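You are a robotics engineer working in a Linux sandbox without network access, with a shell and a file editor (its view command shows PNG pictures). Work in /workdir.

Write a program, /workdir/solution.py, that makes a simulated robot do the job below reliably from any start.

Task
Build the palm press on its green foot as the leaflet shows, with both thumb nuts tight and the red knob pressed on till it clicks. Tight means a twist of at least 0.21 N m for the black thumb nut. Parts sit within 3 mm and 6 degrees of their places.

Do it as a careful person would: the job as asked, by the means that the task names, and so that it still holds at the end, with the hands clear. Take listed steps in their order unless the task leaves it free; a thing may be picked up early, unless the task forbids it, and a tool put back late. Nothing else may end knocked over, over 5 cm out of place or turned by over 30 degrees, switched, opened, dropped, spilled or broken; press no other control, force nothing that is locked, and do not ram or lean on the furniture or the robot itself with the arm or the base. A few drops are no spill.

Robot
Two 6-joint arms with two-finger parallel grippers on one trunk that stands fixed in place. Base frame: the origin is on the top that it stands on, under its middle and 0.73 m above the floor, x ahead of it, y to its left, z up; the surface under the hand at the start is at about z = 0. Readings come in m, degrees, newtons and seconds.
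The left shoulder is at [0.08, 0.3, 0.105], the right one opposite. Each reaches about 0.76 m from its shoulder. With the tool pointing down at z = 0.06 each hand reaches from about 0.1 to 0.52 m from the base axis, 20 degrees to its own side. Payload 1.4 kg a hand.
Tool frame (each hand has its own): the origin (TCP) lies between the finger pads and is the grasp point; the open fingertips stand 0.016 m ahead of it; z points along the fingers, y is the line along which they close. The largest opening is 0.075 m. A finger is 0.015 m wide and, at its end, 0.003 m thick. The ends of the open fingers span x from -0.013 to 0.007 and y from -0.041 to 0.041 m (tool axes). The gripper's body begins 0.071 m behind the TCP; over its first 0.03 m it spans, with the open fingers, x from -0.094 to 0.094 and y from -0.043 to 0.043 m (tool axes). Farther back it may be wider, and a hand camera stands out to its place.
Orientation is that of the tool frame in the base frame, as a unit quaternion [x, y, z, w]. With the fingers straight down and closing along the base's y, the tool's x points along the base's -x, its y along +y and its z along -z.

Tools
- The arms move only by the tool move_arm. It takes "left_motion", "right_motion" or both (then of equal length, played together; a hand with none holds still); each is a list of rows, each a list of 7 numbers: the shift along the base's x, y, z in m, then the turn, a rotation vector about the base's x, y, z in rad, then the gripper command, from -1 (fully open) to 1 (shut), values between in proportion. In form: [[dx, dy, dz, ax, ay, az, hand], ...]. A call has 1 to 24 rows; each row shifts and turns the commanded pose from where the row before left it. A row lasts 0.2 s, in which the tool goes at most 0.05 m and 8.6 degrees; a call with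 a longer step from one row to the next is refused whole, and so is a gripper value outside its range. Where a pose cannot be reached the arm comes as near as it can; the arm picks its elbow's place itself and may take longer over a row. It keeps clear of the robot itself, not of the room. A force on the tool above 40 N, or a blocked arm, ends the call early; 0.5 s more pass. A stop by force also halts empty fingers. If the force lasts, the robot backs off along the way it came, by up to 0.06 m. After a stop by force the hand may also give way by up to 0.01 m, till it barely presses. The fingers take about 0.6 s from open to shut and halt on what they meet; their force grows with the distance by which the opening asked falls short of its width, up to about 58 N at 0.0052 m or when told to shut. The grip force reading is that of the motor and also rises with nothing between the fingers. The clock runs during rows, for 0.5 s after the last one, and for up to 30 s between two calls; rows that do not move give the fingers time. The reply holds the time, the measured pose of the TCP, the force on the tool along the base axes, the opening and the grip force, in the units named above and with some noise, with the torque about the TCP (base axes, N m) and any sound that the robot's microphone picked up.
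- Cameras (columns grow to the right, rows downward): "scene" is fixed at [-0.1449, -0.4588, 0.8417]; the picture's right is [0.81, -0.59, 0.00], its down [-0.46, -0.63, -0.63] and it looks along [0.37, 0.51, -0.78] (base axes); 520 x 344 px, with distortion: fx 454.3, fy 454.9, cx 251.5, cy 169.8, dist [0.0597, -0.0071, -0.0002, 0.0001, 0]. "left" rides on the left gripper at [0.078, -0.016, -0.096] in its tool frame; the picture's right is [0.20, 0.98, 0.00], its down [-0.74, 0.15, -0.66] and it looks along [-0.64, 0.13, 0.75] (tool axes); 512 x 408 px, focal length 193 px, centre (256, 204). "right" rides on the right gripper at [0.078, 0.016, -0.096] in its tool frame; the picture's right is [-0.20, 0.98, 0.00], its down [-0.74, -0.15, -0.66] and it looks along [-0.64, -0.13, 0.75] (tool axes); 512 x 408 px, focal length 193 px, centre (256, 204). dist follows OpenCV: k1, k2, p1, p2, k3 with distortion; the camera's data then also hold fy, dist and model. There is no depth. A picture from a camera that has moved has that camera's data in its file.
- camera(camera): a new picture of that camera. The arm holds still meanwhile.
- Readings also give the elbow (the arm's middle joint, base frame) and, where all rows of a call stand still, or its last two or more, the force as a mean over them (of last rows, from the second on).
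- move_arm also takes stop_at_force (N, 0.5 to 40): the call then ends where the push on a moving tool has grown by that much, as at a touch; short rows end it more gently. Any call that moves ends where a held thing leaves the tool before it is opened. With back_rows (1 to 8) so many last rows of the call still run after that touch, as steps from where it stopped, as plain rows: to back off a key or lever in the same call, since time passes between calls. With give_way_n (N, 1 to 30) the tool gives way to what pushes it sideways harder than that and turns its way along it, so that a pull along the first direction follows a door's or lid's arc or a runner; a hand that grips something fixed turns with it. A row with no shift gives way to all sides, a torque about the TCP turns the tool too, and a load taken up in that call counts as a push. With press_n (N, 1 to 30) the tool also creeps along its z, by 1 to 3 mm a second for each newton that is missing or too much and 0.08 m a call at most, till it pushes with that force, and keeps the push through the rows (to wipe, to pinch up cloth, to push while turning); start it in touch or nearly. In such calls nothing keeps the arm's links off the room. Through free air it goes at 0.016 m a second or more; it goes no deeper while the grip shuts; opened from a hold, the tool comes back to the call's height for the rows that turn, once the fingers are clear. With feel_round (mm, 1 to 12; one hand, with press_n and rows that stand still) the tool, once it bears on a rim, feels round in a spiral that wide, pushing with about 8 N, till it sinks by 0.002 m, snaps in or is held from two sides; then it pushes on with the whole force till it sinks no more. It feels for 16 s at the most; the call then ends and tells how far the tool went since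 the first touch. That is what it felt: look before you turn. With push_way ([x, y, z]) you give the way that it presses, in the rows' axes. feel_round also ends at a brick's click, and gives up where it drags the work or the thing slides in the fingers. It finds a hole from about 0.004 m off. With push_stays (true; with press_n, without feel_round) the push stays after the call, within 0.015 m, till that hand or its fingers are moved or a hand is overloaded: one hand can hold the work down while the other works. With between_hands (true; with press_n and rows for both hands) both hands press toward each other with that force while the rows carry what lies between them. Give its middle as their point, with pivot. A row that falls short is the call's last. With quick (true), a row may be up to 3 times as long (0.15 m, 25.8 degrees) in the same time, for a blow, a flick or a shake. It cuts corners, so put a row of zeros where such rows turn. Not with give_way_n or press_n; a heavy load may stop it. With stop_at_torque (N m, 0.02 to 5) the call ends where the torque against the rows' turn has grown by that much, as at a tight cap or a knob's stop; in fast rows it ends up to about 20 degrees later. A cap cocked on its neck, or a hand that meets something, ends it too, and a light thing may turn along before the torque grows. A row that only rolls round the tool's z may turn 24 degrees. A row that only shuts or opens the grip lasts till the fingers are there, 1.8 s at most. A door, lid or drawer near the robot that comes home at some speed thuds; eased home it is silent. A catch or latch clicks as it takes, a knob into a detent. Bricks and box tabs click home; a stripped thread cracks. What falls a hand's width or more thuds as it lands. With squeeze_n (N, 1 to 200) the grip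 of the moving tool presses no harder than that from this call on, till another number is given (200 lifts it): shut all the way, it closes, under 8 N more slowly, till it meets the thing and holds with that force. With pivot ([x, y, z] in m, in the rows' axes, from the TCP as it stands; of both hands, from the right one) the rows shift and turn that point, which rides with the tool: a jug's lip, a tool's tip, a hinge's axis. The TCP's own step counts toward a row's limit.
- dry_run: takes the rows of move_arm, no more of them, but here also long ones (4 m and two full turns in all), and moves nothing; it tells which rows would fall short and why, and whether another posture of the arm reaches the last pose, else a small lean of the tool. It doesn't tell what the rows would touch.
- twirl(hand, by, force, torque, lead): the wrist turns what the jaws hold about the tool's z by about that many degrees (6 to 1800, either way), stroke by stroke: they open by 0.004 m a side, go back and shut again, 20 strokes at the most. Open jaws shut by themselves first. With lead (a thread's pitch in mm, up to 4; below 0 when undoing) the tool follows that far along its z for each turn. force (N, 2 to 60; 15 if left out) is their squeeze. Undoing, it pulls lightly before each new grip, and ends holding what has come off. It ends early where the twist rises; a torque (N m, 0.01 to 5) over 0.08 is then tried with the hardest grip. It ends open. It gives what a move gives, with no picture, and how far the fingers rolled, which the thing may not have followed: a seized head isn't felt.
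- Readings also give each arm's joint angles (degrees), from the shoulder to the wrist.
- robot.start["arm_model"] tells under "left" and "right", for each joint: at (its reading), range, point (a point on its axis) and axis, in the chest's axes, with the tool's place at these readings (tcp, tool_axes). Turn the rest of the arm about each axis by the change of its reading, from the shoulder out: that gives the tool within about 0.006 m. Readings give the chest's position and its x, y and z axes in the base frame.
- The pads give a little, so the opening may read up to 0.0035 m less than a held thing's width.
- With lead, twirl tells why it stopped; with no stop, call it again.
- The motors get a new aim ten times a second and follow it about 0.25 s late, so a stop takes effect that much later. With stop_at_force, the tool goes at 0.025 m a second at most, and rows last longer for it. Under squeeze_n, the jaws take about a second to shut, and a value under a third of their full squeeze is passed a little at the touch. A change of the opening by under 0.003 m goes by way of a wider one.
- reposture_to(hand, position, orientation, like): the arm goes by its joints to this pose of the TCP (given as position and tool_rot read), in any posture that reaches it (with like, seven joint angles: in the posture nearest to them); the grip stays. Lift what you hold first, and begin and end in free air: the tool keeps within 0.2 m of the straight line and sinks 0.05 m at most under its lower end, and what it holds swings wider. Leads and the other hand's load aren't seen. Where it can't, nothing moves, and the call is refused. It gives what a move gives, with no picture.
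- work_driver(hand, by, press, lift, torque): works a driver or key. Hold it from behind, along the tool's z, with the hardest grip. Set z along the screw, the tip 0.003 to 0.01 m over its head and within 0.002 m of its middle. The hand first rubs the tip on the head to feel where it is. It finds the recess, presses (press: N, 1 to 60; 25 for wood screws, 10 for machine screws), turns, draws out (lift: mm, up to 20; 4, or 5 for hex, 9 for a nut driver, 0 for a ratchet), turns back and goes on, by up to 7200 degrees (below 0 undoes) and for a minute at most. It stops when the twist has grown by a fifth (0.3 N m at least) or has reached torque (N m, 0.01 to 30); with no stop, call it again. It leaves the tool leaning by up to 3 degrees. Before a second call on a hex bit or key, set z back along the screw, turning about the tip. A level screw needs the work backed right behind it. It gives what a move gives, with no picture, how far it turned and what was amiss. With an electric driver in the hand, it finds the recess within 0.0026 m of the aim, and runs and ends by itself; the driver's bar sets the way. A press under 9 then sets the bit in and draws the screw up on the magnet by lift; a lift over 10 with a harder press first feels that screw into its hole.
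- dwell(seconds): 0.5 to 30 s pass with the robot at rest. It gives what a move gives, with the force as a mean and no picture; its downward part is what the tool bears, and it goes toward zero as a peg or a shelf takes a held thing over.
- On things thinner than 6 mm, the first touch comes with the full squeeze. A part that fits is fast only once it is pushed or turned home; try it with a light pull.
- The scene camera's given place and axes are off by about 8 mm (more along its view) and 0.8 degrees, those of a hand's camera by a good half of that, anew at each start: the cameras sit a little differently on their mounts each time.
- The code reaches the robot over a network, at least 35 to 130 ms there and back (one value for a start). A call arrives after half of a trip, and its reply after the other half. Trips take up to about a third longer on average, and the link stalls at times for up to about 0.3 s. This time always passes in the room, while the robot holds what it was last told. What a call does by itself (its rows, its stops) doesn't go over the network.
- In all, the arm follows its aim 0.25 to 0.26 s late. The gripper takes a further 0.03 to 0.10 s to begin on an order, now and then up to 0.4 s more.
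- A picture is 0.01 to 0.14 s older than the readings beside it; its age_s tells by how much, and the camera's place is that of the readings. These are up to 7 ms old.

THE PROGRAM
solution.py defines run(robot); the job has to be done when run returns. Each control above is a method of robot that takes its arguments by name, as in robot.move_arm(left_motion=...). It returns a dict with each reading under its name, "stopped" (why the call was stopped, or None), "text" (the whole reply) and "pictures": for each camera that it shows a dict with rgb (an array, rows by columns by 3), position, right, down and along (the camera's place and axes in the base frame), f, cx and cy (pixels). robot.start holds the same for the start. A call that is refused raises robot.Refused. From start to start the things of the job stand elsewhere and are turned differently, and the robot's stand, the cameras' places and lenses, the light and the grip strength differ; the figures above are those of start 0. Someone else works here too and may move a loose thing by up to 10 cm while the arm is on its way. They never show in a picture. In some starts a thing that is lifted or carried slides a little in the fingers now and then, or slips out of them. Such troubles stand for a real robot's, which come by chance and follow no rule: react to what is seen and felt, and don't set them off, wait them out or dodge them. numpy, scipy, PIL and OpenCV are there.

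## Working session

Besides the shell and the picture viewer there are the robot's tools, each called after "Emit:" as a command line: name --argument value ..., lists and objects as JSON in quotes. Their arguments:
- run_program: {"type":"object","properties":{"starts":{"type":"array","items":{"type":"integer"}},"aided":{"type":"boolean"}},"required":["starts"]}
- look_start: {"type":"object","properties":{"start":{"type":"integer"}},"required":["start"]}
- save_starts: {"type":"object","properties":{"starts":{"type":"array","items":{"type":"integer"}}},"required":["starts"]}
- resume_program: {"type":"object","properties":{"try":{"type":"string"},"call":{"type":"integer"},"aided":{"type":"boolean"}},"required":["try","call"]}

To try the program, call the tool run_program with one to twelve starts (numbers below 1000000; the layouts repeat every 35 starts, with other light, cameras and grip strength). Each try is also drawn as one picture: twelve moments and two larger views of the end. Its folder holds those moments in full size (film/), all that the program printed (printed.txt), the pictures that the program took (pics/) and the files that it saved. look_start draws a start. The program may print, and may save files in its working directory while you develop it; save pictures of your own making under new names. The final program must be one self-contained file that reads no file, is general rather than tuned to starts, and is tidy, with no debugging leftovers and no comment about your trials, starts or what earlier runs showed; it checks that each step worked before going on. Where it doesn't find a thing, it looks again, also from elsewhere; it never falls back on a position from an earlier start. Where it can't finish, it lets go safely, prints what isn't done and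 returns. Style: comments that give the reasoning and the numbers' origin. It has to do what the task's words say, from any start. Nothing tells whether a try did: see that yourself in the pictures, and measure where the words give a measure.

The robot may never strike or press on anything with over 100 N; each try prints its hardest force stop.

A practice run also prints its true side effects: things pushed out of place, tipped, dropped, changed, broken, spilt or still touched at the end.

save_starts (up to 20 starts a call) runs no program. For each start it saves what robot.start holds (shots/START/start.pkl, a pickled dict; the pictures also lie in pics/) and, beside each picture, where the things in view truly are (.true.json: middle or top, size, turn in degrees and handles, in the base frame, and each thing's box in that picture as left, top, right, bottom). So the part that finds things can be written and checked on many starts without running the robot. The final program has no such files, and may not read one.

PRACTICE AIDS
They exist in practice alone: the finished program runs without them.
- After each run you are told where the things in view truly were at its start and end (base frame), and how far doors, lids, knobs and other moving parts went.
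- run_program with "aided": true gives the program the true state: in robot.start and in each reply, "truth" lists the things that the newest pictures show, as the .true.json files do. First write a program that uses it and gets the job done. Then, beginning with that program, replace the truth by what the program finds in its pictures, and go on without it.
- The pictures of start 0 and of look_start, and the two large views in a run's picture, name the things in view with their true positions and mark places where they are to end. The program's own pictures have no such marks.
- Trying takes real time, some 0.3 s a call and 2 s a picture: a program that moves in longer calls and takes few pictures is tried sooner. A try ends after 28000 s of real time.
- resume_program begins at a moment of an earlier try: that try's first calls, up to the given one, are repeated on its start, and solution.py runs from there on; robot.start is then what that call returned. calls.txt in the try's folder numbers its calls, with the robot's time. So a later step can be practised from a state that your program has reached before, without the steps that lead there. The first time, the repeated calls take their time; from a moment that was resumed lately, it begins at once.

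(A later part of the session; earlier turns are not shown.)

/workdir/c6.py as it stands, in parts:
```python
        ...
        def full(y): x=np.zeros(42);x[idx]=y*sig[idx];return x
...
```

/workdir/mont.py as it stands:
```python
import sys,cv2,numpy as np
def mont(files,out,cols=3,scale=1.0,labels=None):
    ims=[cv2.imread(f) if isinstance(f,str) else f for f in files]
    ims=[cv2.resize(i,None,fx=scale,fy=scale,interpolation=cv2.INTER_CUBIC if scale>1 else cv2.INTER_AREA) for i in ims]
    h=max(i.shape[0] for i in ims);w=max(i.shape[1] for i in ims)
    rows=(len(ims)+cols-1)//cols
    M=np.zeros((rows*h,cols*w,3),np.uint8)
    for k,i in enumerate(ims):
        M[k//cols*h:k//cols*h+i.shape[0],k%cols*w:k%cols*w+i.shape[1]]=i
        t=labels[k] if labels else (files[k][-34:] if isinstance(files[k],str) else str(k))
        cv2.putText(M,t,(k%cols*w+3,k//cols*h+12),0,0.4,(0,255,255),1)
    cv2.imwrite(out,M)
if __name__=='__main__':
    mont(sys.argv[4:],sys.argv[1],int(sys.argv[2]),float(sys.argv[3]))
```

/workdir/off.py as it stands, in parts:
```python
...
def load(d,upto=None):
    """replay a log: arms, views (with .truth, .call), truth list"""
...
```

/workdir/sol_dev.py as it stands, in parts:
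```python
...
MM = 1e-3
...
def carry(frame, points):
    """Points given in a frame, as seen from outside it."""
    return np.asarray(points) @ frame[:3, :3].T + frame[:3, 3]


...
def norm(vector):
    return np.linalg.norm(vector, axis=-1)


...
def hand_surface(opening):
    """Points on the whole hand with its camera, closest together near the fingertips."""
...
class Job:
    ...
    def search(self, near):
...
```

View /workdir/tmp/m.png

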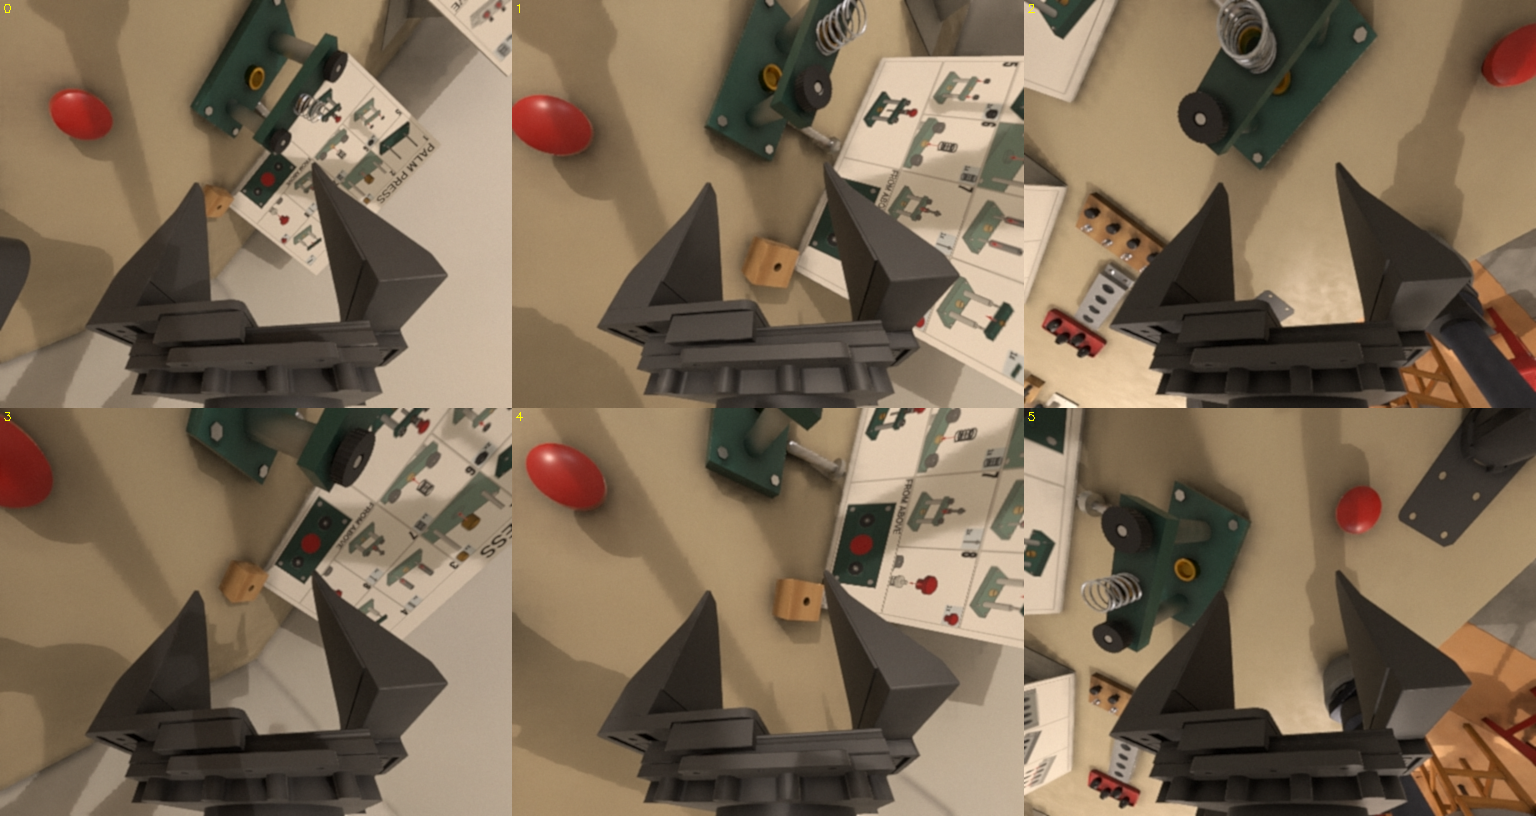

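Emit:
run_program --starts '[4,5,6]' --aided true

```text
start 4: the program ran to its end; ended at 96 s after 1121 calls; force stops 0; side effects: none; picture: runs/016_start4/film.png
truly, at the start (base frame, m): brass nest die middle [0.331, 0.111, 0.01], turned 80.0 degrees; spacer sleeve middle [0.137, 0.055, 0.038], turned -13.0 degrees; spacer sleeve middle [0.338, -0.038, 0.038], turned 123.0 degrees; green press bridge middle [0.167, -0.037, 0.012], turned 150.0 degrees; return spring middle [0.416, -0.016, 0.008], turned 169.0 degrees; steel ram middle [0.309, -0.211, 0.051], turned -11.0 degrees; black thumb nut middle [0.101, 0.13, 0.008], turned -95.0 degrees; black thumb nut middle [0.481, 0.263, 0.008], turned -14.0 degrees; red palm knob middle [0.252, -0.192, 0.016], turned 175.0 degrees; big plunger middle [0.387, 0.333, 0.016], turned -60.0 degrees; big plunger middle [0.349, 0.333, 0.016], turned -130.0 degrees; short steel spring coils middle [0.387, 0.377, 0.016], slid to 0.0 (shut 0.0, open 0.007); short steel spring middle [0.387, 0.377, 0.009], turned 90.0 degrees; big plunger middle [0.311, 0.333, 0.016], turned 160.0 degrees; short steel spring coils middle [0.349, 0.377, 0.016], slid to 0.0 (shut 0.0, open 0.007); ram holder middle [0.38, -0.205, 0.019], turned -90.0 degrees
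truly, at the end (base frame, m): brass nest die middle [0.331, 0.111, 0.01], turned 80.0 degrees; spacer sleeve middle [0.137, 0.055, 0.038], turned -13.0 degrees; spacer sleeve middle [0.338, -0.038, 0.038], turned 123.0 degrees; green press bridge middle [0.167, -0.037, 0.012], turned 150.0 degrees; return spring middle [0.416, -0.016, 0.008], turned 169.0 degrees; steel ram middle [0.309, -0.211, 0.051], turned -11.0 degrees; black thumb nut middle [0.481, 0.263, 0.008], turned -14.0 degrees; red palm knob middle [0.252, -0.192, 0.016], turned 175.0 degrees; big plunger middle [0.311, 0.333, 0.016], turned 160.0 degrees; big plunger middle [0.349, 0.333, 0.016], turned -130.0 degrees; short steel spring coils middle [0.311, 0.377, 0.016], slid to 0.0 (shut 0.0, open 0.007); short steel spring coils middle [0.349, 0.377, 0.016], slid to 0.0 (shut 0.0, open 0.007); big plunger middle [0.273, 0.333, 0.016], turned 90.0 degrees; short steel spring coils middle [0.273, 0.377, 0.016], slid to 0.0 (shut 0.0, open 0.007); big plunger middle [0.387, 0.333, 0.016], turned -60.0 degrees; short steel spring coils middle [0.387, 0.377, 0.016], slid to 0.0 (shut 0.0, open 0.007)
truly, parts that move: short steel spring coils slides from 0 (shut) to 7 (open) mm: 0 at the start, 0 to 0 on the way, 0 at the end; return spring coils slides from 0 (shut) to 14 (open) mm: 0 at the start, 0 to 0 on the way, 0 at the end

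start 5: the program ran to its end; ended at 99 s after 1117 calls; force stops 0; side effects: none; picture: runs/016_start5/film.png
truly, at the start (base frame, m): brass nest die middle [0.137, 0.132, 0.01], turned 138.0 degrees; spacer sleeve middle [0.333, 0.016, 0.038], turned 108.0 degrees; green press bridge middle [0.235, -0.317, 0.012], turned 109.0 degrees; return spring middle [0.264, -0.078, 0.008], turned -83.0 degrees; steel ram middle [0.088, -0.023, 0.051], turned 20.0 degrees; black thumb nut middle [0.166, 0.058, 0.008], turned -41.0 degrees; red palm knob middle [0.248, -0.15, 0.016], turned 45.0 degrees; big plunger middle [0.337, 0.383, 0.016], turned -60.0 degrees; big plunger middle [0.299, 0.383, 0.016], turned -130.0 degrees; short steel spring coils middle [0.337, 0.427, 0.016], slid to 0.0 (shut 0.0, open 0.007); short steel spring middle [0.337, 0.427, 0.009], turned 90.0 degrees; ram holder middle [0.33, -0.155, 0.019], turned -90.0 degrees; big plunger middle [0.261, 0.383, 0.016], turned 160.0 degrees; short steel spring coils middle [0.299, 0.427, 0.016], slid to 0.0 (shut 0.0, open 0.007); spring and plunger holder middle [0.28, 0.405, 0.006], turned -90.0 degrees; short steel spring middle [0.299, 0.427, 0.009], turned 90.0 degrees
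truly, at the end (base frame, m): spacer sleeve middle [0.333, 0.016, 0.038], turned 108.0 degrees; spacer sleeve middle [0.241, 0.266, 0.038], turned -156.0 degrees; green press bridge middle [0.235, -0.317, 0.012], turned 109.0 degrees; return spring middle [0.264, -0.078, 0.008], turned -83.0 degrees; steel ram middle [0.088, -0.023, 0.051], turned 20.0 degrees; black thumb nut middle [0.166, 0.058, 0.008], turned -41.0 degrees; red palm knob middle [0.248, -0.15, 0.016], turned 45.0 degrees; big plunger middle [0.337, 0.383, 0.016], turned -60.0 degrees; big plunger middle [0.299, 0.383, 0.016], turned -130.0 degrees; big plunger middle [0.261, 0.383, 0.016], turned 160.0 degrees; short steel spring coils middle [0.337, 0.427, 0.016], slid to 0.0 (shut 0.0, open 0.007); short steel spring coils middle [0.299, 0.427, 0.016], slid to 0.0 (shut 0.0, open 0.007); big plunger middle [0.223, 0.383, 0.016], turned 90.0 degrees; short steel spring coils middle [0.261, 0.427, 0.016], slid to 0.0 (shut 0.0, open 0.007); short steel spring middle [0.337, 0.427, 0.009], turned 90.0 degrees; short steel spring middle [0.299, 0.427, 0.009], turned 90.0 degrees
truly, parts that move: short steel spring coils slides from 0 (shut) to 7 (open) mm: 0 at the start, 0 to 0 on the way, 0 at the end; return spring coils slides from 0 (shut) to 14 (open) mm: 0 at the start, 0 to 0 on the way, 0 at the end

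start 6: the program ran to its end; ended at 85 s after 1147 calls; force stops 0; side effects: none; picture: runs/016_start6/film.png
truly, at the start (base frame, m): brass nest die middle [0.424, 0.183, 0.01], turned -109.0 degrees; spacer sleeve middle [0.217, -0.031, 0.038], turned -140.0 degrees; spacer sleeve middle [0.427, 0.049, 0.038], turned -7.0 degrees; green press bridge middle [0.264, -0.184, 0.012], turned 165.0 degrees; return spring middle [0.167, 0.079, 0.008], turned 49.0 degrees; steel ram middle [0.349, 0.135, 0.051], turned -139.0 degrees; black thumb nut middle [0.23, 0.217, 0.008], turned -117.0 degrees; black thumb nut middle [0.355, 0.199, 0.008], turned 28.0 degrees; red palm knob middle [0.26, -0.28, 0.016], turned -120.0 degrees; big plunger middle [0.387, 0.333, 0.016], turned -60.0 degrees; big plunger middle [0.349, 0.333, 0.016], turned -130.0 degrees; short steel spring coils middle [0.387, 0.377, 0.016], slid to 0.0 (shut 0.0, open 0.007); short steel spring middle [0.387, 0.377, 0.009], turned 90.0 degrees; big plunger middle [0.311, 0.333, 0.016], turned 160.0 degrees; ram holder middle [0.38, -0.205, 0.019], turned -90.0 degrees; short steel spring coils middle [0.349, 0.377, 0.016], slid to 0.0 (shut 0.0, open 0.007)
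truly, at the end (base frame, m): brass nest die middle [0.424, 0.183, 0.01], turned -109.0 degrees; spacer sleeve middle [0.217, -0.031, 0.038], turned -140.0 degrees; spacer sleeve middle [0.427, 0.049, 0.038], turned -7.0 degrees; green press bridge middle [0.264, -0.184, 0.012], turned 165.0 degrees; return spring middle [0.167, 0.079, 0.008], turned 49.0 degrees; steel ram middle [0.349, 0.135, 0.051], turned -139.0 degrees; black thumb nut middle [0.23, 0.217, 0.008], turned -117.0 degrees; black thumb nut middle [0.355, 0.199, 0.008], turned 28.0 degrees; red palm knob middle [0.26, -0.28, 0.016], turned -120.0 degrees; big plunger middle [0.311, 0.333, 0.016], turned 160.0 degrees; big plunger middle [0.273, 0.333, 0.016], turned 90.0 degrees; short steel spring coils middle [0.311, 0.377, 0.016], slid to 0.0 (shut 0.0, open 0.007); big plunger middle [0.349, 0.333, 0.016], turned -130.0 degrees; short steel spring coils middle [0.349, 0.377, 0.016], slid to 0.0 (shut 0.0, open 0.007); big plunger middle [0.387, 0.333, 0.016], turned -60.0 degrees; short steel spring middle [0.311, 0.377, 0.009], turned 90.0 degrees
truly, parts that move: short steel spring coils slides from 0 (shut) to 7 (open) mm: 0 at the start, 0 to 0 on the way, 0 at the end
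```

```bash
cd /workdir && cat > t9.py <<'EOF'
from off import *
import re,collections
free=[];edge=[];C=collections.Counter()
for f in glob.glob('runs/016_*/dry.pkl'):
    for name,T,text in pickle.load(open(f,'rb')):
        m=re.search(r'\(row (\d+): ([^;]*); short by ([\d.]+) m and ([\d.]+)',text)
        first=re.search(r'fall short: rows? (\d+)',text)
        C[m.group(2) if m else text[:60]]+=1
        if m and C[m.group(2)]<2: print(text)
        n=int(first.group(1))-1 if first else len(T)
        M=np.diag([1,1 if name=='left' else -1,1,1])
        T=[M@t@M for t in T]
        free+=T[3:n][::-3]
        if m and n>3 and int(m.group(1))-1==n: edge.append((T[n],m.group(2),T[n-1]))
print(C,len(free),len(edge)); pickle.dump((free,edge),open('tmp/dry.pkl','wb'))
hand=hand_surface(0.044)
# free-space occupancy: min radial distance per height to mast, own turret, other turret
P=np.vstack([carry(t,hand) for t in free])
for nm,c in (('mast',(0,0)),('own',(.06,.3)),('other',(.06,-.3))):
    r=norm(P[:,:2]-c); print(nm,[(z,round(r[(P[:,2]>=z*MM)&(P[:,2]<(z+15)*MM)].min()/MM)) for z in range(0,300,15)])
im=np.full((300,900),0.35)
for p in (P,):
    i=np.rint((.25-p[:,0])*1000).astype(int); j=np.rint((.45-p[:,1])*1000).astype(int); ok=(i>=0)&(i<300)&(j>=0)&(j<900)
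ims=[]
for z in (.02,.05,.09,.12,.15,.19):
    k=ok&(abs(P[:,2]-z)<.012); im=np.zeros((300,900,3),'u1'); im[i[k],j[k]]=255; ims.append(im)
mont(ims,'tmp/m.png',2,0.75)
EOF
python3 t9.py
```

```text
left hand would fall short: row 7, 8, 9, 10, 11 (row 7: the arm would meet the robot's body; short by 0.004 m and 0.0 degrees; no clear posture reaches the last pose from here)
left hand would fall short: row 4, 5, 6, 7, 8, 9, 10, 11, 12, 13, 14, 15, 16 (row 4: the arm would meet the other arm; short by 0.061 m and 5.0 degrees; no clear posture reaches the last pose from here)
Counter({'every row is in reach': 1854, "the arm would meet the robot's body": 1332, 'the arm would meet the other arm': 175}) 12276 1067
mast [(0, 57), (15, 47), (30, 36), (45, 31), (60, 20), (75, 17), (90, 12), (105, 13), (120, 12), (135, 12), (150, 10), (165, 11), (180, 10), (195, 11), (210, 10), (225, 11), (240, 10), (255, 11), (270, 12), (285, 14)]
own [(0, 53), (15, 30), (30, 26), (45, 27), (60, 26), (75, 26), (90, 26), (105, 26), (120, 26), (135, 26), (150, 14), (165, 19), (180, 14), (195, 19), (210, 14), (225, 19), (240, 22), (255, 22), (270, 21), (285, 20)]
other [(0, 88), (15, 87), (30, 80), (45, 59), (60, 59), (75, 57), (90, 50), (105, 41), (120, 30), (135, 31), (150, 31), (165, 27), (180, 31), (195, 27), (210, 28), (225, 27), (240, 30), (255, 30), (270, 33), (285, 42)]
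```

View /workdir/tmp/m.png

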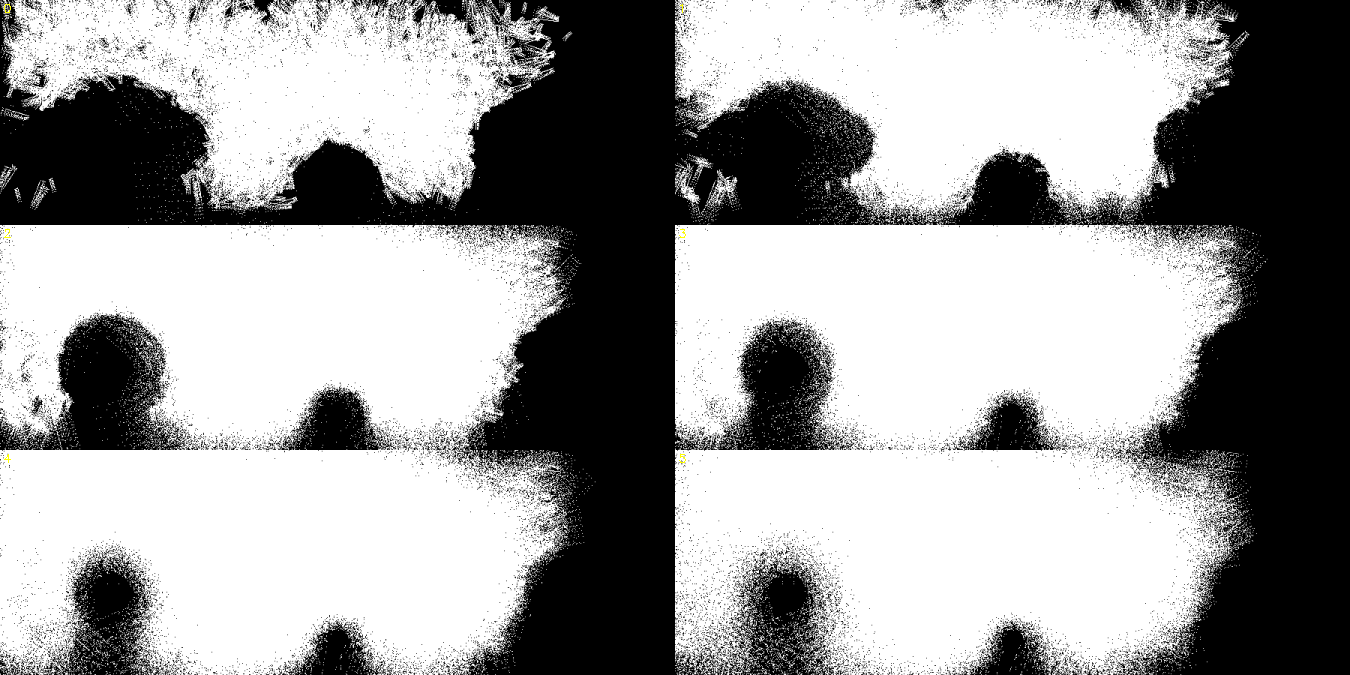

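```bash
cd /workdir && ls && wc -l src/* && cat build.py dev.py ed.py
```

```text
build.py
c1.py
c2.py
c3.py
c4.py
c5.py
c6.py
cov.py
cov2.py
dev.py
e1.py
e2.py
e3.py
e4.py
e5.py
e6.py
ed.py
f1.py
fr.py
fr2.py
kin.py
lay.py
lay2.py
lib0.py
mont.py
off.py
pics
runs
shots
sol_dev.py
solution.py
src
src_v1
start0
t1.py
t2.py
t3.py
t4.py
t5.py
t6.py
t7.py
t8.py
t9.py
tmp
tx.py
   86 src/a_geometry.py
  187 src/b_shapes.py
  195 src/c_arm.py
  216 src/d_vision.py
  188 src/e_calibration.py
  163 src/f_search.py
  129 src/g_motion.py
   90 src/h_grasp.py
  240 src/i_job.py
 1494 total
import sys,glob
mode=sys.argv[1]
s=''.join(open(f).read() for f in sorted(glob.glob('/workdir/src/*.py')))
if mode=='final':
    open('/workdir/solution.py','w').write('\n'.join(l for l in s.split('\n') if '#DBG' not in l).rstrip()+'\n')
else:
    s+=''.join(open(f).read() for f in sys.argv[2:])+open('/workdir/dev.py').read()
    open('/workdir/sol_dev.py','w').write(s)
    if mode=='dev': open('/workdir/solution.py','w').write(s)


# ======== development wrapper
import pickle as _pk, time as _time, os as _os, traceback as _tb
np.set_printoptions(precision=3, suppress=True, linewidth=200)
_LOG = []; _T0 = _time.time(); _NOTES = [None]; _TRUTH = {}; _CLOCK = [0]
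def note(*a):
    s = '[%d %.0fs] ' % (_call(), _CLOCK[0]) + ' '.join('%.3f' % x if isinstance(x, (float, np.floating)) else str(x).replace('\n', '') for x in a)
    if _NOTES[0]: _NOTES[0].write(s + '\n'); _NOTES[0].flush()
    else: print(s)
_KIND = {'brass nest die':'die','spacer sleeve':'sleeve','green press bridge':'bridge','return spring':'spring','steel ram':'ram','black thumb nut':'nut','red palm knob':'knob'}
_BASE = [0]
def _call(): return _BASE[0] + len(_LOG) - 1
def _named():
    import sys, types
    if 'sol_dev' not in sys.modules:
        m = sys.modules['sol_dev'] = types.ModuleType('sol_dev')
        for k, v in list(globals().items()):
            if isinstance(v, type) and v.__module__ == Job.__module__ or k in ('Handling', 'Grasp'): setattr(m, k, v)
        for v in list(vars(m).values()):
            if isinstance(v, type): v.__module__ = 'sol_dev'
def checkpoint(job, *what):
    if _NOTES[0]:
        _named(); _pk.dump((job, what), open('ck%03d.pkl' % _call(), 'wb')); note('CK', *what[:2])
def restore(robot, path):
    _named(); job, what = _pk.load(open('/workdir/' + path, 'rb')); _BASE[0] = int(path[-7:-4])
    for arm in job.arms: arm.robot = robot
    return job, what
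def debug_view(view, thing):
    """save a zoomed overlay; return the truth of that kind"""
    if not _NOTES[0]: return ''
    p = visible_edges(view, thing)[0]
    if len(p):
        u = view.project(p); c = (u.min(0) + u.max(0)) / 2; S = 300 / (np.ptp(u, axis=0).max() + 30)
        im = cv2.warpAffine(view.rgb[..., ::-1], np.array([[S, 0, 150 - S * c[0]], [0, S, 150 - S * c[1]]]), (300, 300), flags=cv2.INTER_CUBIC)
        for x, y in np.rint((u - c) * S + 150).astype(int): im[y - 1:y + 1, x - 1:x + 1] = (0, 255, 255)
        _os.makedirs('dbg', exist_ok=True); cv2.imwrite('dbg/%03d_%s.png' % (_call(), thing.kind), im)
    return [(t['centre'], t.get('tilt')) for t in _LOG[-1][2].get('truth') or [] if _KIND.get(t['name']) == thing.kind and norm(t['centre'][:2] - thing.place[:2]) < 0.04]
class _Rec:
    def __init__(s, r): s._r = r; s.start = r.start; s.Refused = r.Refused; _LOG.append(('start', {}, r.start)); s.truth = r.start.get('truth')
    def __reduce__(s): return (str, ('robot',))
    def __getattr__(s, n):
        def f(**k):
            try: r = getattr(s._r, n)(**k)
            except s.Refused as e:
                _LOG.append((n, k, str(e))); note('REFUSED', n, e); raise
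            _LOG.append((n, k, r)); _CLOCK[0] = r.get('clock', _CLOCK[0]); s.truth = r.get('truth')
            extra = {a: b for a, b in r.items() if b and not a.startswith(('left', 'right', 'chest')) and a not in ('text', 'clock', 'pictures', 'truth', 'taken')}
            if extra: note('REPLY', n, extra)
            return r
        return f
_run = run
def run(robot):
    _NOTES[0] = open('notes.txt', 'w')
    try: _run(_Rec(robot))
    except BaseException:
        note(_tb.format_exc().replace('\n', ' | ')); print(_tb.format_exc()[-500:])
    finally:
        note('END real', _time.time() - _T0, 'cpu', _time.process_time()); _pk.dump(_LOG, open('log.pkl', 'wb'))
def sub(f,a,b):
    import glob; f=glob.glob('/workdir/src/'+f+'*')[0]
    s=open(f).read(); assert s.count(a)==1,(f,a,s.count(a)); open(f,'w').write(s.replace(a,b))
```

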